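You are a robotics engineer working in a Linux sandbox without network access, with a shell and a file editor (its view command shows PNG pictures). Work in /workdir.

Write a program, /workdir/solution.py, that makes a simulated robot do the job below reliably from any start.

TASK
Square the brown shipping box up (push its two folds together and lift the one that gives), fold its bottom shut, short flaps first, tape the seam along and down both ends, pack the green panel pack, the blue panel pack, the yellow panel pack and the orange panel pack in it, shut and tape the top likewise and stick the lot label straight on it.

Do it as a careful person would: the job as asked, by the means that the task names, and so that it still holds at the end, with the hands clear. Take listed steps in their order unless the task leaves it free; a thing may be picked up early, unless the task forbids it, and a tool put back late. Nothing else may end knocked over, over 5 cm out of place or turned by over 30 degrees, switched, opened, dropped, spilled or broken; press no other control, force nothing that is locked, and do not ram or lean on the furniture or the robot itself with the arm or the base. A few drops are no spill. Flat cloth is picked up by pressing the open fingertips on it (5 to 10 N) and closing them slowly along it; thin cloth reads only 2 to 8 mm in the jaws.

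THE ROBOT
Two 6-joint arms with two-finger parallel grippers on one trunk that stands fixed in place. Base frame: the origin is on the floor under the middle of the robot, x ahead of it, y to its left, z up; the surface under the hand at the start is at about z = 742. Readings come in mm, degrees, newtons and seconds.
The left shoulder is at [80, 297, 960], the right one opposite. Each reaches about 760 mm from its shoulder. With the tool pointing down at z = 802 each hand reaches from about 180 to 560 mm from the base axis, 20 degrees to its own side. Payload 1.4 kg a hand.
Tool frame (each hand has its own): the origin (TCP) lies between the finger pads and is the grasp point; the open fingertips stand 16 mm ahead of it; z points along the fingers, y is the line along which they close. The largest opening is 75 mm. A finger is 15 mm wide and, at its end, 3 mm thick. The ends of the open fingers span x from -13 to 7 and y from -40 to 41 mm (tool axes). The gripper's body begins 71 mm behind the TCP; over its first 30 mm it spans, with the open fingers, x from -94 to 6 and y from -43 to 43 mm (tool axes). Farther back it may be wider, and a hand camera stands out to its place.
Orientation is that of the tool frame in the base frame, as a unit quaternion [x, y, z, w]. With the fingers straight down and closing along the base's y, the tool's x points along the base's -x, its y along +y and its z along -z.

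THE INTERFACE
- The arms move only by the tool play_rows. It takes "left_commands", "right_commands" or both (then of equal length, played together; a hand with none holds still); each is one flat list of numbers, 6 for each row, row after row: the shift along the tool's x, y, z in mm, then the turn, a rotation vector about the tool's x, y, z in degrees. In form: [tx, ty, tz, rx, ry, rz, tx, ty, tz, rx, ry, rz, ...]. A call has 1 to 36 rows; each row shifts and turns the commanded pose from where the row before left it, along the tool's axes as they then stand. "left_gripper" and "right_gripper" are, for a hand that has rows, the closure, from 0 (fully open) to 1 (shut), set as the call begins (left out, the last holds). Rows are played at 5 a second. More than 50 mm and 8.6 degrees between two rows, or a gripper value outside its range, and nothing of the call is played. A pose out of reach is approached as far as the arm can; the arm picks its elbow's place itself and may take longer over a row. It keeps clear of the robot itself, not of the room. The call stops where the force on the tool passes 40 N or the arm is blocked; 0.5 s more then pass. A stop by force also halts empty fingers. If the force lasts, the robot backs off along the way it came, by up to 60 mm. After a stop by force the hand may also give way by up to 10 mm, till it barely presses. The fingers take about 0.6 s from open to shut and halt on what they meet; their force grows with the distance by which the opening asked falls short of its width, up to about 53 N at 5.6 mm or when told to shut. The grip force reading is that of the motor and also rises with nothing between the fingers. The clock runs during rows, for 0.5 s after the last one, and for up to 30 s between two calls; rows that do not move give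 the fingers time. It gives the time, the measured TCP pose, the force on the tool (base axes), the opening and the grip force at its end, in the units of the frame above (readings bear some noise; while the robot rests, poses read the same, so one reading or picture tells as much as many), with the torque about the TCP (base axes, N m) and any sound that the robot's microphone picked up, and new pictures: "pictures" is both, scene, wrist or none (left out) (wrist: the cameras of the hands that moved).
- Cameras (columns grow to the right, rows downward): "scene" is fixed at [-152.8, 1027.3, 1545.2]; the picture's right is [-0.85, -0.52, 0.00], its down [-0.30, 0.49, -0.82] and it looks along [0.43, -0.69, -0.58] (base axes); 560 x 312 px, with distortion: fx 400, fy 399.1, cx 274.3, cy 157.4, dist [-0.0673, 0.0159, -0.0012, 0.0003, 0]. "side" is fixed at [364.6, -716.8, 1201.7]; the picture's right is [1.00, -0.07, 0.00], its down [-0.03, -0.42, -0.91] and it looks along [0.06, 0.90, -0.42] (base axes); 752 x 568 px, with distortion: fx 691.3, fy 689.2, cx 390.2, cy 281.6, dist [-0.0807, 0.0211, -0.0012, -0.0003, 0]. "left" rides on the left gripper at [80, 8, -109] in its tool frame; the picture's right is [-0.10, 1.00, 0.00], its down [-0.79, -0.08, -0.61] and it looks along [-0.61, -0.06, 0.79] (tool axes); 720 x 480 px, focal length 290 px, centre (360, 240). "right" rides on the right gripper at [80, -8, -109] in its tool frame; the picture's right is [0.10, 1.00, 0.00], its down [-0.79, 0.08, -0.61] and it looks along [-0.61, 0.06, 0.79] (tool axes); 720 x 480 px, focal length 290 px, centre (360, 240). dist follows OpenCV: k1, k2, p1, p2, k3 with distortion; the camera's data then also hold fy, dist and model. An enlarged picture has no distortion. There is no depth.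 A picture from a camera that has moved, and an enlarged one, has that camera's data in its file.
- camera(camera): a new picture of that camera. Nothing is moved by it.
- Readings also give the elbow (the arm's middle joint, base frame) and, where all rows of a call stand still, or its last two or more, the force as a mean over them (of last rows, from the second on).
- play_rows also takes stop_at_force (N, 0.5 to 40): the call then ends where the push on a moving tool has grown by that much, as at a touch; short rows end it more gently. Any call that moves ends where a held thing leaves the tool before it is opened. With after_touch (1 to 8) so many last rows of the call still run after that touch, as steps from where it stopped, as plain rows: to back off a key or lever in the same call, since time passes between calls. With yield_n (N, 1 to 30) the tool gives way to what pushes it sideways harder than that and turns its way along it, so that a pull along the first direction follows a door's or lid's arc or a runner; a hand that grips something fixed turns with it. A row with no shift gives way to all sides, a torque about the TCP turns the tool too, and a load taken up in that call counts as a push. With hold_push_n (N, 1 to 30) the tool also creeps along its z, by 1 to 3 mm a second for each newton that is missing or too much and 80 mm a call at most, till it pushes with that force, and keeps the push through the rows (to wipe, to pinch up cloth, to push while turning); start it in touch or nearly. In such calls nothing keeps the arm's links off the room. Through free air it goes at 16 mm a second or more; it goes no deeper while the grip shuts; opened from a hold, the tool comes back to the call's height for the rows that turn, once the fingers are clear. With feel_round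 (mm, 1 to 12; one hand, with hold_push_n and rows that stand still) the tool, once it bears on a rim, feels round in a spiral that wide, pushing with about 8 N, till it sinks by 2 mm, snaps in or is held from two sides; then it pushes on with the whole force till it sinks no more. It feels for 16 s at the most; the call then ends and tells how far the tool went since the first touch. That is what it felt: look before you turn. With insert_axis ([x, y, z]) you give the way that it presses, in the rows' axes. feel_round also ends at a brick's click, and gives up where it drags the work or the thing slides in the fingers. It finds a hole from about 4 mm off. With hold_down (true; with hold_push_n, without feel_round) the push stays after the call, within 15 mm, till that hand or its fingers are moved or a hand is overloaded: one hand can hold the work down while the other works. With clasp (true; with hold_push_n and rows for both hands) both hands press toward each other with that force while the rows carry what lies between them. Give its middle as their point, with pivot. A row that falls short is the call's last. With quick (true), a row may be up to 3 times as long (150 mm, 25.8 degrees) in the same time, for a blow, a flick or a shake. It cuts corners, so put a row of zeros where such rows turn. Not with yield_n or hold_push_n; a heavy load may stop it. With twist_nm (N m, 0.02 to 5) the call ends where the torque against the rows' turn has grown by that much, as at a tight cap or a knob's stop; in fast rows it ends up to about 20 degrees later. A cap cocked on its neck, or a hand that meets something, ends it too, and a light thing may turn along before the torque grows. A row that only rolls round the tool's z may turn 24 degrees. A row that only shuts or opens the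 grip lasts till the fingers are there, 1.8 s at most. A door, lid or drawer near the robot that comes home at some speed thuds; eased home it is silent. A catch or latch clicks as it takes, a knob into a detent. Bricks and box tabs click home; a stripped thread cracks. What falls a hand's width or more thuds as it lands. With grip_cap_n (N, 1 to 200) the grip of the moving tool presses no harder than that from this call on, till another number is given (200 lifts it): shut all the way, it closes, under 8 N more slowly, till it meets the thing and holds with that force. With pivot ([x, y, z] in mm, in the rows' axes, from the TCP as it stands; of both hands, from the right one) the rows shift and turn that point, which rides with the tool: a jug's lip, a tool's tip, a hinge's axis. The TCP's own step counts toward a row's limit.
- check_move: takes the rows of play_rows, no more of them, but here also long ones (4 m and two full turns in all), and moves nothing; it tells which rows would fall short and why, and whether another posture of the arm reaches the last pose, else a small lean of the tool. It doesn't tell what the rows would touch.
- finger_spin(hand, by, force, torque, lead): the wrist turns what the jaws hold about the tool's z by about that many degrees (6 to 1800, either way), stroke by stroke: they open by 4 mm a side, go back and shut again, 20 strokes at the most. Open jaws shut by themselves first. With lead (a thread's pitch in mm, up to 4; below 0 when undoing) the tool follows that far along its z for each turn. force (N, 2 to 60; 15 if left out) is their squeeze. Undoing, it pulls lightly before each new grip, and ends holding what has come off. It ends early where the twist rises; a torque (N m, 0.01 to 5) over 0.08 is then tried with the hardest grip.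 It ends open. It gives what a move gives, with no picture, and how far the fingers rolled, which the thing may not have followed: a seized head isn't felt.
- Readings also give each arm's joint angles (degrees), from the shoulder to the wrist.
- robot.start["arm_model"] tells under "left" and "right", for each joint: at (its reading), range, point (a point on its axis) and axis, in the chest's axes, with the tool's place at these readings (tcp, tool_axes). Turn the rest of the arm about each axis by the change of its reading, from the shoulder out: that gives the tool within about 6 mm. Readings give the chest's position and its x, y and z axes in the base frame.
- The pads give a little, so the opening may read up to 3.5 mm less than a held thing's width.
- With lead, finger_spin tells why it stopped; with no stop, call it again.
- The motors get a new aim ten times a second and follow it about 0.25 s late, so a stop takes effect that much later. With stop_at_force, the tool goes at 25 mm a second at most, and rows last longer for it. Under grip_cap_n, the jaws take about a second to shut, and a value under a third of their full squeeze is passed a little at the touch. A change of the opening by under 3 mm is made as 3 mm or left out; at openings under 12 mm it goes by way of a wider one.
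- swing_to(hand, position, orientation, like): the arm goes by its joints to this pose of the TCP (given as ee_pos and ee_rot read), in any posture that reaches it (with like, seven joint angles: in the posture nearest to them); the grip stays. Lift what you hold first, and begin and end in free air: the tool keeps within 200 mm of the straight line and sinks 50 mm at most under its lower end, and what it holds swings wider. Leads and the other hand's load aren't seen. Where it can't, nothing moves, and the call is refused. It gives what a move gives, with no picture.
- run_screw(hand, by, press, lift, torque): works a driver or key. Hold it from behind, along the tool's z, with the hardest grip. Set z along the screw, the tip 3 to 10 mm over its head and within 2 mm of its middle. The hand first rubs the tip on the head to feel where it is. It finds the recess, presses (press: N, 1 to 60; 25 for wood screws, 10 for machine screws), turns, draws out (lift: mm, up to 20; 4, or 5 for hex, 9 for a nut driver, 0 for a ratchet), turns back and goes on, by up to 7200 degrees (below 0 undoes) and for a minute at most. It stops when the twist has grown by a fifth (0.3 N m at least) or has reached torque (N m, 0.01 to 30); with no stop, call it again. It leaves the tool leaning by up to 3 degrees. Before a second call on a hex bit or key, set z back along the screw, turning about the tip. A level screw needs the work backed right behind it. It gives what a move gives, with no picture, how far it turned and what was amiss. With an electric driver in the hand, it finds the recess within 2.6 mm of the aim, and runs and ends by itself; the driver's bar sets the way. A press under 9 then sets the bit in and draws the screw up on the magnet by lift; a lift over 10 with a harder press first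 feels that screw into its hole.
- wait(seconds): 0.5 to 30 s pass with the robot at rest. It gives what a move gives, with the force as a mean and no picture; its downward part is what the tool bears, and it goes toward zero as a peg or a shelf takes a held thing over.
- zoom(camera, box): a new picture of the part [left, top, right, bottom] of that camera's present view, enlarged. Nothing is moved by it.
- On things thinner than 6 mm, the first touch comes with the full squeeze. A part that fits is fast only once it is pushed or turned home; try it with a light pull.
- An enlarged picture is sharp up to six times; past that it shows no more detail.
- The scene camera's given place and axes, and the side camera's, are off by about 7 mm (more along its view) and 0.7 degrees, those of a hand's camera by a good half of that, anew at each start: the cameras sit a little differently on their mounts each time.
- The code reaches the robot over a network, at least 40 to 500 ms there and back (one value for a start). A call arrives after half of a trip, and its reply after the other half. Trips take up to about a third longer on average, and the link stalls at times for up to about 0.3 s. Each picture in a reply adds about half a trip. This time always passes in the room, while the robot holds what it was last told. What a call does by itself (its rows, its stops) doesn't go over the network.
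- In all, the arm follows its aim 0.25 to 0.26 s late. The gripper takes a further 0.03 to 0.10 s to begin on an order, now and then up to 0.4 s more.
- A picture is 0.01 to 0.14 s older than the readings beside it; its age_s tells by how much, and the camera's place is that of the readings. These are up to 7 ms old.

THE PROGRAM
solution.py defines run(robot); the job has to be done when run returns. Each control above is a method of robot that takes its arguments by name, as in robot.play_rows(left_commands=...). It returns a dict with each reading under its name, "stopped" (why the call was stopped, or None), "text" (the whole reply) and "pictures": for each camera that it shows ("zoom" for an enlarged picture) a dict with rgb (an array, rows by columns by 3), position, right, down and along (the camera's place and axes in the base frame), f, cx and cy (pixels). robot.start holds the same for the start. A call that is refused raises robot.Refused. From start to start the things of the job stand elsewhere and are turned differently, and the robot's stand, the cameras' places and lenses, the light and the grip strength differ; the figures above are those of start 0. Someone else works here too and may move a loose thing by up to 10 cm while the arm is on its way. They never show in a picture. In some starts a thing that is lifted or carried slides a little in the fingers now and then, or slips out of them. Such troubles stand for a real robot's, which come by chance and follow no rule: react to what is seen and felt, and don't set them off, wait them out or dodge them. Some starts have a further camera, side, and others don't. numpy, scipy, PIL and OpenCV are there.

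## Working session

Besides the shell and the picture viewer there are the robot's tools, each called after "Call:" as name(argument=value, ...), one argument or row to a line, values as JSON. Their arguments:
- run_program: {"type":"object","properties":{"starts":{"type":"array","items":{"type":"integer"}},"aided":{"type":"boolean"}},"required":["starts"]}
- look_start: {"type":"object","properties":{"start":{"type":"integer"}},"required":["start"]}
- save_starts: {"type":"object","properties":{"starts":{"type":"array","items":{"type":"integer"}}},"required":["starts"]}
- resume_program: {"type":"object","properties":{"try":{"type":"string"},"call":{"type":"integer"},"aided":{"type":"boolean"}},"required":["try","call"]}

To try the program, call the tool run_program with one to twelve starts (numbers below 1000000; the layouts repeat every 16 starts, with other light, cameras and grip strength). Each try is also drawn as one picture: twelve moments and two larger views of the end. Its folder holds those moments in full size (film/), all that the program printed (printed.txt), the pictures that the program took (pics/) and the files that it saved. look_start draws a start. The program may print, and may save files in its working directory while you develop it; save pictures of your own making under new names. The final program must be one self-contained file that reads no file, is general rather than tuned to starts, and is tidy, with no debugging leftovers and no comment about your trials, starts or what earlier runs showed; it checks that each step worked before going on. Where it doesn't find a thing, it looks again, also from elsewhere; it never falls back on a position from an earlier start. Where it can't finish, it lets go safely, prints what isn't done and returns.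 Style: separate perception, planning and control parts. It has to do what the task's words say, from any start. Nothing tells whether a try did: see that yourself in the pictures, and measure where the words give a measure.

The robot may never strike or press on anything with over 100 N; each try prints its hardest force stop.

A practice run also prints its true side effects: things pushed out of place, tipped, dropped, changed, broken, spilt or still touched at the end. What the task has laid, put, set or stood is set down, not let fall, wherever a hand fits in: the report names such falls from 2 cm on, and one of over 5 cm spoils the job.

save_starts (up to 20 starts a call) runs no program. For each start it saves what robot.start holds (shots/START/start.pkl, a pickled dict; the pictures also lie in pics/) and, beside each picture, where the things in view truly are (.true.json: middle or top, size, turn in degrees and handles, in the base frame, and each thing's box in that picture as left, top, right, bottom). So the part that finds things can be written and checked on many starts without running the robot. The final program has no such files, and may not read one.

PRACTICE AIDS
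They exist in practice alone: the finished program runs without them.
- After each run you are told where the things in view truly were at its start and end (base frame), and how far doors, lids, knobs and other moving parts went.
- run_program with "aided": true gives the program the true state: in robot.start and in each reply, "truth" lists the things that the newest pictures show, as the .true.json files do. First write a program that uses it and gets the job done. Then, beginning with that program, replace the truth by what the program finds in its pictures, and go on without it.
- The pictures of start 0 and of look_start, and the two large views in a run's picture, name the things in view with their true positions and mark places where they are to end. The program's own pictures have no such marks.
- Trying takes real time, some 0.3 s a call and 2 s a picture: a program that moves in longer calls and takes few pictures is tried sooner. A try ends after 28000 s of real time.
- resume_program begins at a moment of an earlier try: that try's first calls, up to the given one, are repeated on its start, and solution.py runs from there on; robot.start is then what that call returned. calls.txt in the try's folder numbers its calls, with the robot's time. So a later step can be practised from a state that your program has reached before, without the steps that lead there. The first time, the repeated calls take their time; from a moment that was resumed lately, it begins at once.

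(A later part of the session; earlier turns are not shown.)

```bash
cd /workdir && cat tools/lib.py tools/sub.py tools/plan.py; cat dev/harness.py; cat runs/075_start90/printed.txt | cut -c1-160
```

```text
# offline helpers: exec the src modules, load logs, build Views
import glob,pickle,sys,os,json,time
for _f in sorted(glob.glob('/workdir/src/*.py')): exec(compile(open(_f).read(),_f,'exec'))
np.set_printoptions(precision=1, suppress=True, linewidth=200)
from PIL import Image
def load(run,start='*'):
    return pickle.load(open(glob.glob(f'/workdir/runs/{int(run):03d}_start{start}')[0]+'/log.pkl','rb'))
def arms_of(errors):
    arms={h:Arm(h) for h in HANDS}
    for h in HANDS: arms[h].errors=np.array(errors[h],float)
    return arms
def views_of(log,arms=None):
    """{call: View} for hand pictures and their zooms"""
    arms=arms or arms_of(log[-1]['errors']); out={}; last=None
    for k,e in enumerate(log):
        if 'left_joint angles' in e: last=e
        elif last is None: last=e['read']
        for c,p in (e.get('pictures') or {}).items():
            h=c if c in HANDS else None
            if c=='zoom':
                h=[h for h in HANDS if np.linalg.norm(np.array(p['position'])-last[h+'_ee_pos'])<150]; h=h[0] if h else None
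            if h: out[(e.get('n',k),c)]=View(p,arms[h],np.array(last[h+'_joint angles'])[[0,1,3,4,5,6]],last[h+'_width'])
    for a in arms.values():
        g=[v.rgb[400:450,200:500].mean((0,1)) for (n,c),v in out.items() if v.arm is a and c!='zoom']
        if g: a.grey=np.mean(g,0)
    return out
def ortho(view,frame,xr,yr,res=.5):
    xs=np.arange(*xr,res); ys=np.arange(yr[1],yr[0],-res); X,Y=np.meshgrid(xs,ys)
    px,d=view.project(frame@np.stack([X,Y,0*X],-1)); px[d<5]=-10
    return cv2.remap(view.rgb,px.astype(np.float32),None,cv2.INTER_LINEAR)
def grid(img,xr,yr,res=.5,step=20):
    img=img.copy()
    for x in range(int(np.ceil(xr[0]/step))*step,int(xr[1]),step):
        c=int((x-xr[0])/res); img[::3,c]=(0,255,255); cv2.putText(img,str(x),(c+1,10),0,.33,(255,255,0))
    for y in range(int(np.ceil(yr[0]/step))*step,int(yr[1]),step):
        r=int((yr[1]-y)/res)-1; img[r,::3]=(0,255,255); cv2.putText(img,str(y),(0,r-1),0,.33,(255,255,0))
    return img
def sheet(imgs,cols,out='/workdir/view/m.png',w=None):
    if w: imgs=[cv2.resize(i,(w,int(i.shape[0]*w/i.shape[1])),interpolation=cv2.INTER_AREA) for i in imgs]
    imgs=[np.dstack([i]*3) if i.ndim==2 else i for i in imgs]
    H=max(i.shape[0] for i in imgs); W=max(i.shape[1] for i in imgs); rows=-(-len(imgs)//cols)
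    M=np.zeros((H*rows,W*cols,3),np.uint8)
    for k,i in enumerate(imgs): M[H*(k//cols):H*(k//cols)+i.shape[0],W*(k%cols):W*(k%cols)+i.shape[1]]=i
    Image.fromarray(M).save(out)
def triangulate(pairs):
    A=np.zeros((3,3)); b=np.zeros(3)
    for v,px in pairs:
        d=v.rays(px); P=np.eye(3)-np.outer(d,d); A+=P; b+=P@v.pose.p
    p=np.linalg.solve(A,b); return p,[round(float(np.linalg.norm(v.project(p)[0]-px)),1) for v,px in pairs]
def draw(view,shape,s,img=None,col=(255,0,255)):
    img=view.rgb.copy() if img is None else img
    for parts in shape.layers(*s.joints).values():
        for p in parts:
            px,d=view.project(s.pose@p)
            if d.min()>10: cv2.polylines(img,[cv2.convexHull(np.round(px*8).astype(np.int32))],True,col,1,cv2.LINE_AA,3)
    return img
MC=dict(table=(0,70,40),grey=(110,110,110),green=(0,255,0),card=(200,160,110),red=(255,0,0),orange=(255,128,0),yellow=(255,255,0),blue=(0,80,255),white=(255,255,255))
def classes(v):
    im=np.zeros_like(v.rgb)
    for k,c in MC.items(): im[v.masks[k]>0]=c
    im[v.clear==0]//=3; return im
import io,zlib
class Spy: pass
def thaw(b,reading=None):
    class U(pickle.Unpickler):
        def persistent_load(s,n): return reading if n=='<reading>' else None if n[0]=='<' else globals()[n]
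    return U(io.BytesIO(zlib.decompress(b))).load()
def entry(log,n): return [e for e in log if e['n']==n][0] if n>=0 else log[n]
def job_at(log,n): e=entry(log,n); return thaw(e['job'],e)
def pics(log,lo=0,hi=9999,arms=None):
    """new-style log -> list of Views (with .n, .truth)"""
    arms=arms or job_at(log,-1).rig.arms; out=[]
    for e in log:
        for v in e['views'] if lo<=e['n']<=hi else ():
            out.append(View(dict(v['picture'],rgb=cv2.imdecode(v['picture']['rgb'],1)),arms[v['hand']],v['q'],v['opening'],v['torques'],v['screens'].astype(float))); out[-1].n=e['n']; out[-1].truth=e['truth']
    return out
def tagged(v,img=None):
    img=(v.rgb if img is None else img).copy(); cv2.putText(img,'%d %s'%(v.n,v.arm.hand[0]),(5,470),0,1,(255,255,0),2); return img
def sub(p,a,b):
    import glob
    p=glob.glob('/workdir/src/%s*'%p)[0] if '/' not in p else p; s=open(p).read(); assert s.count(a)==1,(p,s.count(a),a); open(p,'w').write(s.replace(a,b))
def swap(p,start,end,new):
    """replace from `start` up to (not including) `end`"""
    import glob
    p=glob.glob('/workdir/src/%s*'%p)[0] if '/' not in p else p; s=open(p).read(); assert s.count(start)==1,(p,s.count(start),start); a=s.index(start); b=s.index(end,a+1) if end else len(s); open(p,'w').write(s[:a]+new+s[b:])
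exec(open('/workdir/tools/lib.py').read())
LAY=pickle.load(open('/workdir/tools/layouts.pkl','rb'))
def planner(k):
    l=LAY[k]; s=Scene(); p,R,half=l['card']; s.fixed=FURNITURE+[Block(Pose(p,R),2*half)]; s.table=l['table']
    for n,(p,y) in l['seen'].items(): s[n].pose=flat_pose(p,y)
    return Planner(arms_of(l['errors']),s)
def chart(s,title='',spheres=None,extra=(),res=3.6):
    im=np.full((int(720/res),int(1440/res),3),255,np.uint8); px=lambda P:np.round(np.column_stack([640-np.asarray(P)[:,1],800-np.asarray(P)[:,0]])/res).astype(np.int32)
    cv2.fillConvexPoly(im,px(s.table),(205,235,215))
    for x in range(100,800,100): im[px([(x,0)])[0,1],::4]=120
    for y in range(-700,601,100): im[::4,px([(0,y)])[0,0]]=120 if y else 0
    for x in spheres if spheres is not None else (): cv2.circle(im,tuple(px([x])[0].tolist()),int(x[3]/res),(255,150,255),1)
    c=s.fixed[2]; cv2.polylines(im,[px(c.pose@np.array([(-28,-235,-165),(-28,235,-165)]))],False,(0,0,0),2)
    for n,t in s.items():
        for b in t.blocks() if t.pose else (): cv2.fillConvexPoly(im,cv2.convexHull(px(b.corners())),{'box':MC['card'],'tape gun':(255,0,0),'lot label':(90,90,90),**MC}[n])
    for b in extra: cv2.polylines(im,[cv2.convexHull(px(b.corners()))],True,(0,0,255),1)
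    cv2.putText(im,str(title),(3,15),0,.5,(0,0,0)); return im
def why(P,motion,without=('box','tape gun',*PACK_COLOURS)):
    r=P.rate(motion); worst=(r,'reach')
    obs={'table':P.scene.fixed[:1],'trunk':P.scene.fixed[1:2],'card':P.scene.fixed[2:3],**{n:t.blocks() for n,t in P.scene.items() if n not in without and t.pose}}
    for k,st in enumerate(motion.steps):
        sp=P.spheres(motion,st)
        for n,b in obs.items():
            g=Space(b).gaps(sp); i=g.argmin(); part='fing' if i<38 else 'body' if i<53 else 'cam' if i<59 else 'load' if i<len(sp)-17 else 'wrist' if i<len(sp)-13 else 'arm'
            worst=min(worst,(g[i],'%s/%s@%d'%(n.split()[-1],part,k)))
    return worst


# ---------------------------------------------------------------- development harness
import pickle, time, traceback, io, sys, zlib
np.set_printoptions(precision=1, suppress=True, linewidth=200)
class _P(pickle.Pickler):
    def persistent_id(s,o):
        if isinstance(o,Spy): return '<robot>'
        if isinstance(o,dict) and 'left_ee_pos' in o: return '<reading>'
        if isinstance(o,View): return '<view>'
        n=getattr(o,'__name__',None) if callable(o) else None
        return n if n and globals().get(n) is o else None
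def freeze(o):
    f=io.BytesIO(); _P(f).dump(o); return zlib.compress(f.getvalue())
def thaw(b,spy=None,reading=None):
    class U(pickle.Unpickler):
        def persistent_load(s,n): return spy if n=='<robot>' else reading if n=='<reading>' else None if n=='<view>' else globals()[n]
    return U(io.BytesIO(zlib.decompress(b))).load()
class Spy:
    def __init__(s,robot):
        s.r=robot; s.start=robot.start; s.Refused=robot.Refused; s.n=0; s.log=[]; s.truth={}; s.cpu=time.process_time(); s.job=None
        if RESUME: s.n=RESUME['n']; s.truth=RESUME['truth']
        s.note(robot.start,'start',{})
    def note(s,r,what,kw):
        for t in r.get('truth') or []:
            k=t['name'].replace('brown shipping ','')
            if s.truth.get(k)!=t: s.truth[k]=t
        e={k:v for k,v in {**(s.job.rig.reading if s.job and what in('camera','zoom') else {}),**r}.items() if k not in('truth','pictures','text','arm_model') and 'chest' not in k}
        f=sys._getframe(); where=[]
        while f:
            if f.f_globals is globals() and f.f_code.co_name not in("note","call","f","run",'persist','play','follow','move','sweep','<lambda>','w','<module>','<listcomp>'): where.append(f.f_code.co_name)
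            f=f.f_back
        e.update(n=s.n,what=what,truth=dict(s.truth),fresh=[t['name'].replace('brown shipping ','') for t in r.get('truth') or []],args={k:(len(v)//6 if 'commands' in k else v) for k,v in kw.items()},where=where[::-1],say=[],views=[])
        s.log.append(e)
    def snap(s):
        if s.job: s.log[-1].update(job=freeze(s.job),step=s.step)
    def __getattr__(s,name):
        def f(**kw):
            cpu=time.process_time()-s.cpu
            if 'job' not in s.log[-1]: s.snap()
            r=getattr(s.r,name)(**kw); s.n+=1; s.note(r,name,kw); s.log[-1]['cpu']=cpu; s.cpu=time.process_time()
            return r
        return f
def say(*a): SPY.log[-1]['say'].append(' '.join(str(round(x,2) if isinstance(x,float) else x) for x in a))
def _tap(owner,name,after):
    old=owner[name] if isinstance(owner,dict) else getattr(owner,name)
    def w(*a,**k):
        r=old(*a,**k); after(r,*a,**k); return r
    owner.__setitem__(name,w) if isinstance(owner,dict) else setattr(owner,name,w)
def _keep(r,v,picture,arm,q,opening,torques=0,screens=()):
    if type(SPY.r).__name__=='Mock': return
    jpg=cv2.imencode('.jpg',v.rgb,[cv2.IMWRITE_JPEG_QUALITY,93,cv2.IMWRITE_JPEG_SAMPLING_FACTOR,cv2.IMWRITE_JPEG_SAMPLING_FACTOR_444])[1]
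    SPY.log[-1]['views'].append(dict(picture=dict(picture,rgb=jpg),hand=arm.hand,q=q,opening=opening,torques=torques,screens=np.float32(screens)))
def _print(*a): say('PRINT',*a); sys.stdout.write('[%d] %s\n'%(SPY.n,' '.join(map(str,a))[:130]))
def run(robot):
    global SPY, print
    SPY=spy=Spy(robot); print=_print
    _tap(View,'__init__',_keep)
    if robot.start.get('truth'): _tap(Rig,'look',lambda r,*a:spy.step and spy.camera(camera='scene'))
    _tap(globals(),'recognise',lambda r,t,*a,**k:say('see',t.name,*((r[1].pose.p,round(r[1].pose.yaw,1),r[1].joints,'share',float(r[1].share),'doubt',float(r[1].doubt)) if r else('NOT FOUND',))))
    _tap(globals(),'fit_shape',lambda r,*a,**k:sys._getframe(2).f_code.co_name.startswith(('confirm','check')) and say('conf',r.pose.p,round(r.pose.yaw,1),r.joints,'share',float(r.share),'doubt',float(r.doubt)))
    _tap(globals(),'need',lambda r,c,score,what,*a:say('need',what,float(score)))
    _tap(Rig,'overshoot',lambda r,g,h:say('overshoot',h,float(r)))
    _tap(Worker,'check_load',lambda r,w,h:say('load',r,w.rig.loads[h].grip.p))
    job=thaw(RESUME['job'],spy,dict(RESUME['read'],text='')) if RESUME else Job(spy)
    spy.job=job; steps=job.steps(); spy.step=FIRST if FIRST is not None else RESUME['step'] if RESUME else 0
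    try:
        if 'main' in globals(): return main(job)
        while spy.step<min(len(steps),LAST+1):
            say('STEP',spy.step,steps[spy.step][0]); spy.snap()
            job.persist(steps[spy.step][1]); spy.step+=1
        spy.snap()
        print('reached step',spy.step,'t',job.rig.reading['time'])
    except Exception as e:
        say(traceback.format_exc()[-1500:] if not isinstance(e,Failure) else '')
        print('EXC step',spy.step,repr(e)[:100]); print([f'{f.name}:{f.lineno}' for f in traceback.extract_tb(e.__traceback__)][-5:])
        if type(robot).__name__=='Mock' and not isinstance(e,Failure): raise
    finally:
        if 'job' not in spy.log[-1]: spy.snap()
        pickle.dump(spy.log,open('log.pkl','wb'))
[102] Trying again: the orange panel pack is not to be seen.
[233] Trying again: the box has moved.
[242] Trying again: the box has moved.
[251] Trying again: the box has moved.
[260] Trying again: the box has moved.
[284] Trying again: something holds the right arm back.
[294] Trying again: a move was refused (row 26 steps farther than a row can; nothing moved).
[304] Trying again: something holds the right arm back.
[315] Trying again: something holds the right arm back.
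[369] Trying again: the box is not to be seen.
[422] EXC step 3 Setback('the box is not to be seen')
[422] ['persist:1812', 'fold_bottom:2202', 'box_on_spot:2147', 'see_box:1900', 'find:1881']
```

```bash
cd /workdir && python3 tools/tr.py 075 90 0 235 | cut -c1-190 | grep -v '^ *[0-9]* .*travel *$' | head -120
```

```text
0 0s __init__    box(486,90,744)y-81 t0 w2 B0/-0/0/0 T0/?/?/0
       STEP 0 look the table over
5 9s survey>calibrate LR   box(486,90,744)y-81 t0 w2 B0/-0/0/0 T0/?/0/0
14 23s survey>calibrate>look LR   box(486,90,744)y-81 t0 w2 B0/-0/0/0 T0/-0/0/0
23 52s survey>look_around>travel L cpu9  
38 71s survey>look_around>look R   
       see box [483.1  89.6 737.1] -81.2 [2.] share 0.74 doubt 0.33
       see tape gun [ 429.5 -410.9  761.2] 10.8 [] share 0.96 doubt 0.46
       see lot label [528.8 394.2 815. ] -47.9 [] share 0.97 doubt 0.85
       see green [331.2 256.7 780.7] 88.8 [] share 0.98 doubt 0.45
       see blue NOT FOUND
54 94s find>look_around>look R   
       see blue NOT FOUND
70 115s find>look_around>look R   
       see blue [642.3 289.7 775.3] 0.3 [] share 0.82 doubt 0.88
       see yellow [ 381.5 -232.   777.8] 99.2 [] share 0.86 doubt 0.57
       see orange NOT FOUND
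86 136s find>look_around>look R   
       see orange NOT FOUND
102 158s find>look_around>look R   
       see orange NOT FOUND | PRINT Trying again: the orange panel pack is not to be seen.
126 211s survey>look_around>travel L cpu9  
141 230s survey>look_around>look R   
       see box [482.6  91.1 737.2] -81.1 [2.] share 0.71 doubt 0.33
       see tape gun [ 426.6 -408.5  763.7] 10.7 [] share 0.9 doubt 0.41
       see lot label [528.6 393.8 815.1] -47.4 [] share 0.99 doubt 0.75
       see green [330.9 255.9 781.4] 88.8 [] share 0.98 doubt 0.48
       see blue [643.  289.3 773.9] 0.4 [] share 0.87 doubt 1.07
       see yellow [ 381.  -230.7  777.9] 99.5 [] share 0.84 doubt 0.54
       see orange NOT FOUND
157 253s find>look_around>look R   
       see orange [ 561.8 -235.5  776.8] 22.9 [] share 0.88 doubt 0.92
       see box [482.9  91.3 740.9] -81.2 [2.] share 0.73 doubt 0.31
       see tape gun [ 428.5 -409.1  766.7] 10.8 [] share 0.96 doubt 0.42
       see lot label [530.4 395.1 818.4] -47.7 [] share 0.97 doubt 0.9
       see green [331.9 258.2 783.2] 88.7 [] share 0.88 doubt 0.61
       see blue [643.4 289.6 778.3] -0.2 [] share 0.92 doubt 0.97
       see yellow [ 381.7 -230.5  781.5] 99.4 [] share 0.87 doubt 0.56
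       see orange [ 563.5 -235.1  779.9] 22.3 [] share 0.9 doubt 0.8
       need work on the box 9.15
       STEP 1 square the box up
158 265s face>go>travel L cpu10  
161 268s square>see_box>watch_box    
       see box [481.2  91.  741.9] -80.9 [1.1] share 0.91 doubt 0.68
       need grip the yellow panel pack 20.0
       need reach the yellow panel pack 20.0
164 278s move_pack>take_pack>take    
       see yellow [ 382.1 -233.4  780.2] 99.9 [] share 1.0 doubt 1.18
168 286s move_pack>take_pack>take R   
       need put the yellow panel pack aside 20.0
171 288s move_pack>set_down>check_load    
       load [ 3.9  0.3 -6.9] [   0.    0. -180.]
178 296s make_room>move_pack>set_down    
       see yellow [ 400.7 -258.6  780. ] 97.1 [] share 1.0 doubt 1.09
182 302s lay_sleeve_out>perform>confirm_box    
       conf [481.6  89.5 743.3] -80.6 [0.8] share 1.0 doubt 0.76
183 311s square>lay_sleeve_out>perform LR   box(455,80,744)y-86 t0 w2 B0/-0/0/0 T0/-0/0/0
188 316s lay_sleeve_out>see_box>watch_box    
       see box [449.8  81.8 742.3] -85.2 [1.2] share 0.82 doubt 0.67
192 322s square>part_folds>confirm_box    
       conf [447.3  77.1 745.1] -84.7 [1.3] share 1.0 doubt 0.91
194 326s square>part_folds>feel_height R   
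       ov right -3.63
199 333s square>part_folds LR   box(455,84,744)y-86 t0 w2 B0/-0/0/0 T0/-0/0/0
200 335s square>part_folds LR   box(455,86,744)y-86 t0 w2 B0/-0/0/0 T0/-0/0/0
       ov left 2.22 | ov right 5.16
201 340s square>part_folds LR   box(455,88,765)y-86 t11 w2 B0/-0/0/0 T0/-0/0/0
       ov left 2.45 | ov right -5.55
202 341s square>part_folds LR   box(456,87,754)y-85 t5 w19 B0/-0/0/0 T0/-0/0/0
       ov left 3.1 | ov right 1.1
...
```

View /workdir/runs/075_start90/film.png

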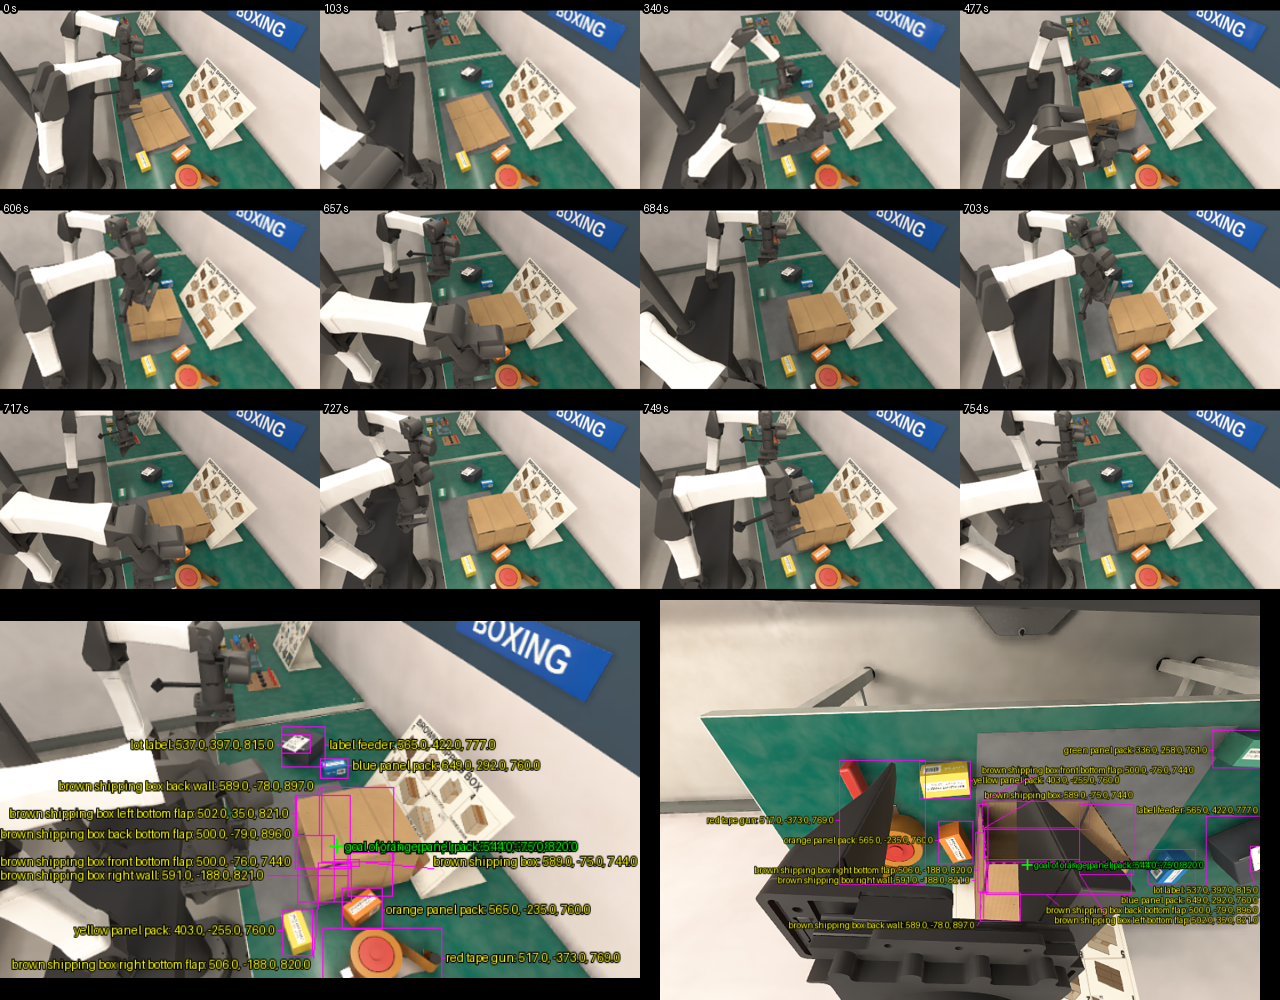

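```bash
cd /workdir && python3 tools/tr.py 075 90 203 300 | cut -c1-200; echo; python3 tools/tr.py 075 90 300 345 | cut -c1-200
```

```text
203 344s square>part_folds LR   box(454,90,744)y-86 t0 w57 B0/-0/0/0 T0/-0/0/0
204 348s square>part_folds LR   box(453,89,744)y-86 t0 w18 B0/-0/0/0 T0/-0/0/0
209 354s square>see_box>watch_box    
       see box [446.3  91.3 742.8] -84.8 [17.] share 0.84 doubt 0.63
210 358s raise_fold>go>travel L   box(453,89,744)y-86 t0 w18 B0/-0/0/0 T0/-0/-0/0
213 361s square>raise_fold>confirm_box    
       conf [447.4  91.  744.5] -85.0 [16.7] share 0.95 doubt 1.94
215 365s square>raise_fold LR   box(452,94,744)y-85 t0 w18 B0/-0/0/0 T0/-0/-0/0
216 370s square>raise_fold LR   box(449,102,745)y-84 t0 w72 B0/-0/0/0 T0/-0/-0/0
217 373s square>raise_fold LR   box(457,52,745)y-86 t0 w71 B0/-0/0/0 T0/-0/-0/0
218 376s square>raise_fold LR   box(457,51,745)y-86 t1 w99 B0/-0/0/0 T0/-0/-0/0
219 379s square>raise_fold L   box(455,51,744)y-86 t0 w99 B0/-0/0/0 T0/-0/-0/0
220 384s square>raise_fold R   box(454,33,744)y-85 t0 w135 B0/-0/0/0 T0/-0/-0/0
221 391s square>raise_fold R   box(454,34,744)y-86 t0 w87 B0/-0/0/0 T0/-0/-0/0
225 396s square>see_box>watch_box    
       see box [450.3  33.9 741.8] -86.3 [86.9] share 0.88 doubt 0.76 | STEP 2 stand it bottom up
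229 400s stand_up>see_box>watch_box    
       see box [450.9  34.4 741.9] -86.2 [87.2] share 0.87 doubt 0.51 | need stand the box up 14.76
233 410s move_box>perform>confirm_box    
       conf [461.2  42.6 742. ] -87.3 [83.1] share 0.65 doubt 2.21
       see box [462.1  43.8 741.5] -88.2 [83.4] share 0.67 doubt 1.51
       PRINT Trying again: the box has moved.
238 421s stand_up>see_box>watch_box    
       see box [451.3  30.4 741.8] -85.4 [88.8] share 0.81 doubt 0.61 | need stand the box up 14.25
242 432s move_box>perform>confirm_box    
       conf [459.9  42.6 742. ] -85.2 [81.8] share 0.71 doubt 1.56
       see box [462.1  43.7 741.5] -86.6 [82.7] share 0.69 doubt 1.62
       PRINT Trying again: the box has moved.
247 444s stand_up>see_box>watch_box    
       see box [451.6  30.1 741.7] -85.2 [88.9] share 0.82 doubt 0.59 | need stand the box up 14.25
251 455s move_box>perform>confirm_box    
       conf [459.6  41.9 741.8] -87.6 [83.2] share 0.66 doubt 1.41
       see box [459.7  42.4 741.7] -87.8 [83.1] share 0.69 doubt 1.43
       PRINT Trying again: the box has moved.
256 466s stand_up>see_box>watch_box    
       see box [451.4  30.2 741.8] -85.2 [88.4] share 0.8 doubt 0.8 | need stand the box up 14.25
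260 477s move_box>perform>confirm_box    
       conf [459.1  41.5 742.3] -88.5 [84.] share 0.71 doubt 1.36
       see box [459.2  41.6 742.3] -88.5 [84.] share 0.71 doubt 1.32
       PRINT Trying again: the box has moved.
265 488s stand_up>see_box>watch_box    
       see box [451.1  33.6 742.1] -85.5 [87.1] share 0.84 doubt 0.73 | need stand the box up 14.25
269 500s move_box>perform>confirm_box    
       conf [459.4  42.1 741.9] -87.2 [82.8] share 0.7 doubt 1.81
270 509s stand_up>move_box>perform LR   box(478,2,744)y-94 t0 w79 B0/2/0/0 T-0/-0/-0/0
275 517s stand_up>see_box>watch_box    
       see box [457.5 -29.1 918.2] -4.7 [-1.7 80.  83.4 76.2 53.7] share 0.69 doubt 0.53 | STEP 3 fold the bottom shut
279 523s box_on_spot>see_box>watch_box    
       see box [460.2 -30.8 918.5] -5.6 [-1.6 90.  90.  87.5 83.3] share 0.65 doubt 0.47
284 543s fold_long>go>travel R   box(478,2,749)y-94 t5 w81 B0/2/0/0 T0/-0/5/9
       PRINT Trying again: something holds the right arm back.
285 546s recover LR   box(478,2,744)y-94 t0 w82 B0/1/0/0 T0/-0/1/2
290 554s box_on_spot>see_box>watch_box    
       see box [459.9 -25.7 917.1] -6.0 [-2.  90.  90.  90.4 87.1] share 0.6 doubt 0.63
294 567s go>travel>grip R   
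       PRINT Trying again: a move was refused (row 26 steps farther than a row can; nothing moved).
299 575s box_on_spot>see_box>watch_box    
       see box [460.  -25.1 918.2] -6.9 [-2.8 90.  87.8 91.6 87.7] share 0.61 doubt 0.64

300 580s fold_long>go>travel R cpu3  box(478,2,744)y-94 t0 w82 B0/1/0/0 T0/-0/1/2
304 596s fold_long>go>travel R   box(478,2,749)y-94 t5 w85 B0/1/0/0 T0/-0/5/2
       PRINT Trying again: something holds the right arm back.
305 598s recover LR   box(479,2,744)y-94 t0 w86 B0/1/0/0 T0/-0/1/2
310 606s box_on_spot>see_box>watch_box    
       see box [462.9 -12.5 917.3] -3.6 [ 0.1 90.  85.9 91.5 87.4] share 0.61 doubt 0.85
315 629s fold_long>go>travel R cpu4  box(577,5,744)y-97 t0 w102 B-0/1/0/12 T0/-0/1/2
       PRINT Trying again: something holds the right arm back.
316 632s recover LR   box(589,-75,744)y-89 t0 w89 B-1/1/0/2 T0/-0/1/2
321 640s box_on_spot>see_box>watch_box    
       see box NOT FOUND
345 664s see_box>find>look_around    
       see box NOT FOUND
```

```bash
cd /workdir && sed -n 150,215p src/55_strokes.py; cat src/45_fitting.py
```

```text
    R = axes(inward * cosd(15) + pitched(pitch) * sind(15), pitched(spin))
    return touch(frame @ (-inward * HALF_LENGTH), frame.R @ inward, frame.R @ R, force, away)


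def clasped(at, stations, force=CLASP_FORCE):
    """A hand's way in to an end wall, pressing on it through the stations, and out again."""
    first, last = stations[0], stations[-1]
    return ([at(*first, 0, 20).moved(EZ * 15), at(*first, 0, 4), at(*first, force / 3, 0)] + [at(*station, force, 0) for station in stations]
            + [at(*last, force / 3, 0), at(*last, 0, 4), at(*last, 0, 20).moved(EZ * 15)])


def rolling_path(tube, spot, hand, pitch):
    """One hand's part in tipping the lying sleeve away from the robot, onto its top flaps at the work spot."""
    def at(angle, lift, force, away):
        middle = at_height(tube.blend(spot, angle / 90), MAT_Z + (HALF_SLEEVE - 1) * sind(angle) + HALF_WIDTH * cosd(angle) + lift)
        return end_clasp(middle @ Pose(26 * pitched(angle - 38)), hand, pitch + angle, 14, force, away)
    return clasped(at, [(0, 0)] + [(angle, 15) for angle in range(0, 91, 15)] + [(90, 5), (90, 1)])


def flipping_path(box, spot, hand, first_pitch, last_pitch, spin):
    """One hand's part in turning the upturned box over about its long axis, onto the work spot."""
    def at(angle, z, force, away):
        pitch = first_pitch + (last_pitch - first_pitch) * angle / 180
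        return end_pin(at_height(box.blend(spot, angle / 180), MAT_Z + z), hand, pitch, spin + .97 * angle, force, away)
    return clasped(at, [(0, 95), (0, 118)] + [(angle, 152) for angle in range(24, 145, 24)] + [(180, 110), (180, 92), (180, 85)], 11)


def shoving_path(box, spot, hand, pitch, spin):
    """One hand's part in sliding the standing box over the table."""
    def at(part, force, away):
        return end_pin(at_height(box.blend(spot, part), min(box.p[2] - 17, MAT_Z + 95)), hand, pitch, spin, force, away)
    return clasped(at, [(0,), (.5,), (1,)], 8)


def aligning_path(tube, goal, hand, pitch):
    """One hand's part in shoving and turning the lying sleeve by its end walls."""
    def at(part, force, away):
        return end_clasp(at_height(tube.blend(goal, part), MAT_Z + 95), hand, pitch, 35, force, away)
    return clasped(at, [(0,), (.5,), (1,)], 3)


def short_flap(box, hand, angle, radius=45, force=0, tilt=None, aside=0):
    """A fingertip on the short flap at its own end of the box, which is folded in by this angle."""
    inward = SIDE[hand] * EX
    normal = inward * cosd(angle) - EZ * sind(angle)
    tilt = np.interp(angle, (0, 90, 130, 165), (55, 35, 22, 10)) if tilt is None else tilt
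    point = -inward * SHORT_HINGE + (0, aside, -4) + radius * (EZ * cosd(angle) + inward * sind(angle)) - 2 * normal
    return tip_step(box, point, lean(inward, tilt, -inward), TIP_FRONT, force * normal)


def long_flap(box, hand, angle, force=0, radius=None, aside=9):
    """The right fingertips on the near long flap or one left finger pad on the far one, which is folded in by this angle."""
    along, inward, opening = SIDE[hand] * EX, -SIDE[hand] * EY, FLAP_OPENING[hand]
    normal = inward * cosd(angle) - EZ * sind(angle)
    radius = radius or np.interp(angle, (40, 90), (67, 61) if opening else (54, 48))
    tilt = np.interp(radius, (67, 90), (42, 58)) if opening else 62
    point = -inward * LONG_HINGE - along * aside + radius * (EZ * cosd(angle) + inward * sind(angle)) - normal * 3
    return tip_step(box, point, lean(along, tilt, -along), TIP_FRONT + EY * (opening / 2 or -3), force * normal)


def wall_push(box, hand, way, ends, R, force=0, away=0):
    """A fingertip beside a corner, on an end wall or a long wall, where it turns the box this way round."""
    side = SIDE[hand]
    point, normal = ((-HALF_LENGTH, -55 * way, 0), EX) if ends else ((-80, HALF_WIDTH * way, 0), -way * EY)
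    return touch(box @ (side * vec(*point) - EZ * 25), box.R @ normal * side, R, force, away)

# ======================================================================================
# Perception: fitting shapes to coloured outlines
# ======================================================================================

ON_TABLE = vec(60, 60, 1.5, 0, 0, 30)       # how far a thing may have shifted and turned, in its own axes


class Sighting:
    """A fitted pose and joints, the share and length of the outline that agree with them, and their uncertainty."""

    def __init__(self, pose, joints, share, length, doubt):
        self.pose, self.joints, self.share, self.length, self.doubt = pose, joints, share, length, doubt

    def sound(self, share=.6, doubt=3.0):
        return self.share >= share and self.doubt <= doubt


def outline_samples(view, parts, known):
    """Points on the visible outline of a union of convex parts: their weights on the corners, and the mm that each stands for."""
    pixels, depths = view.project(np.vstack(parts))
    starts = np.cumsum([0] + [len(part) for part in parts])
    hulls = [start + cv2.convexHull(pixels[start:end].astype(np.float32), returnPoints=False)[:, 0]
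             for start, end in zip(starts, starts[1:]) if depths[start:end].min() > 10]
    covered = np.zeros_like(known)
    weights, lengths = [np.zeros((0, len(pixels)))], []
    for hull in hulls:
        cv2.fillConvexPoly(covered, np.round(np.clip(pixels[hull], -9000, 9000)).astype(np.int32), 1)
        for i, j in zip(hull, np.roll(hull, 1)):
            length = np.linalg.norm(pixels[i] - pixels[j]) * np.sqrt(depths[i] * depths[j]) / view.f
            count = int(np.clip(length / 7, 1, 16))
            part = (np.arange(count) + .5) / count
            weights.append(np.zeros((count, len(pixels))))
            weights[-1][:, i], weights[-1][:, j] = part, 1 - part
            lengths += [length / count] * count
    weights = np.vstack(weights)
    seen = view.sample(known * (1 - cv2.erode(covered, np.ones((5, 5)))), weights @ np.vstack(parts)) > .9
    return weights[seen], np.array(lengths)[seen]


def fit_shape(shape, views, guess, spread=ON_TABLE, scales=(25, 15, 8, 5, 3, 2, 1.5, 1.5), tolerance=3):
    """Moves a shape from a guessed pose until its outlines lie on those in the views."""
    spreads = np.r_[spread, shape.spreads]
    basis = np.diag(spreads)[spreads > 0]

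    def placed(state):
        change = state @ basis
        pose, joints = guess @ Pose(change[:3], from_rotvec(change[3:6])), shape.joints + change[6:]
        return pose, joints, {colour: [pose @ part for part in parts] for colour, parts in shape.layers(*joints).items()}

    state, probe = np.zeros(len(basis)), np.diag(.4 / spreads[spreads > 0])
    for scale in scales:
        variants = [placed(state + change)[2] for change in np.vstack([0 * state, probe])]
        misses, lengths = [], []
        for colour, parts in variants[0].items():
            corners = np.array([np.vstack(variant[colour]) for variant in variants])
            for view in views:
                distance, known = view.outline(colour)
                weights, length = outline_samples(view, parts, known)
                misses.append(view.sample(distance, weights @ corners) * view.project(weights @ corners[0])[1] / view.f)
                lengths.append(length)
        misses, lengths = np.hstack(misses), np.concatenate(lengths)
        slopes = (misses[1:] - misses[0]) / np.diag(probe)[:, None]
        weighted = slopes * lengths / 30 / (1 + (misses[0] / scale) ** 2) ** 2 / (scale / 1.5) ** 2
        covariance = np.linalg.inv(weighted @ slopes.T + np.eye(len(state)))
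        state = state - covariance @ (weighted @ misses[0] + state)
    agreeing = lengths @ (np.abs(misses[0]) < tolerance)
    doubt = np.sqrt(np.diag(basis.T @ covariance @ basis)[:6].max())
    return Sighting(*placed(state)[:2], agreeing / max(lengths.sum(), 1), agreeing, doubt)


class Chart:
    """A top view of the table's reachable part, as a grid of cells."""

    CELL, ORIGIN, CELLS = 4.0, vec(80, -900), (200, 450)

    @classmethod
    def points(cls, z):
        cells = np.moveaxis(np.indices(cls.CELLS), 0, -1)
        return np.dstack([cls.ORIGIN + cls.CELL * cells, np.full(cls.CELLS, z)])

    @classmethod
    def votes(cls, views, colour, z):
        """For each cell at this height, from -1 to 1, how far the views agree that it has this colour."""
        points = cls.points(z)
        total, count = 0, .3
        for view in views:
            known = view.known(colour)
            total += view.sample(known * (2 * view.masks[colour].astype(np.float32) - 1), points)
            count += view.sample(known, points)
        return total / count


def likely_poses(shape, views, z, yaws, count=3):
    """The places on the table where a shape's top view matches the colours best."""
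    layers = shape.layers(*shape.joints)
    reach = int(max(np.linalg.norm(np.vstack(parts)[:, :2], axis=1).max() for parts in layers.values()) / Chart.CELL) + 5
    scores = np.zeros((len(yaws),) + Chart.CELLS, np.float32)
    for colour, parts in layers.items():
        low, high = np.percentile(parts[0][:, 2], (0, 100)) + z
        votes = np.min([Chart.votes(views, colour, height) for height in ((low, high) if high - low > 90 else (high,))], axis=0)
        for score, yaw in zip(scores, yaws):
            inside = np.zeros((2 * reach + 1,) * 2, np.float32)
            for part in parts:
                cells = (flat_pose((0, 0, 0), yaw) @ part)[:, 1::-1] / Chart.CELL + reach
                cv2.fillConvexPoly(inside, cv2.convexHull(np.round(cells).astype(np.int32)), 1)
            rim = cv2.dilate(inside, np.ones((7, 7))) - inside
            score += cv2.filter2D(votes, -1, inside / inside.sum() - rim / rim.sum(), borderType=cv2.BORDER_CONSTANT)
    poses = []
    for _ in range(count):
        k, i, j = np.unravel_index(scores.argmax(), scores.shape)
        poses.append(flat_pose((*(Chart.ORIGIN + Chart.CELL * vec(i, j)), z), yaws[k]))
        scores[:, max(i - 6, 0):i + 7, max(j - 6, 0):j + 7] = -9
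    return poses


def best_sighting(sightings):
    return max(sightings, key=lambda s: s.share * min(1, 3 / s.doubt) * s.length ** .2)


def search_shape(shape, views, z, yaws, guesses=()):
    """Finds a shape anywhere on the table."""
    poses = [at_height(guess, z) for guess in guesses] + likely_poses(shape, views, z, yaws)
    sighting = best_sighting([fit_shape(shape, views, pose) for pose in poses])
    return best_sighting([sighting, fit_shape(shape, views, sighting.pose)])
```

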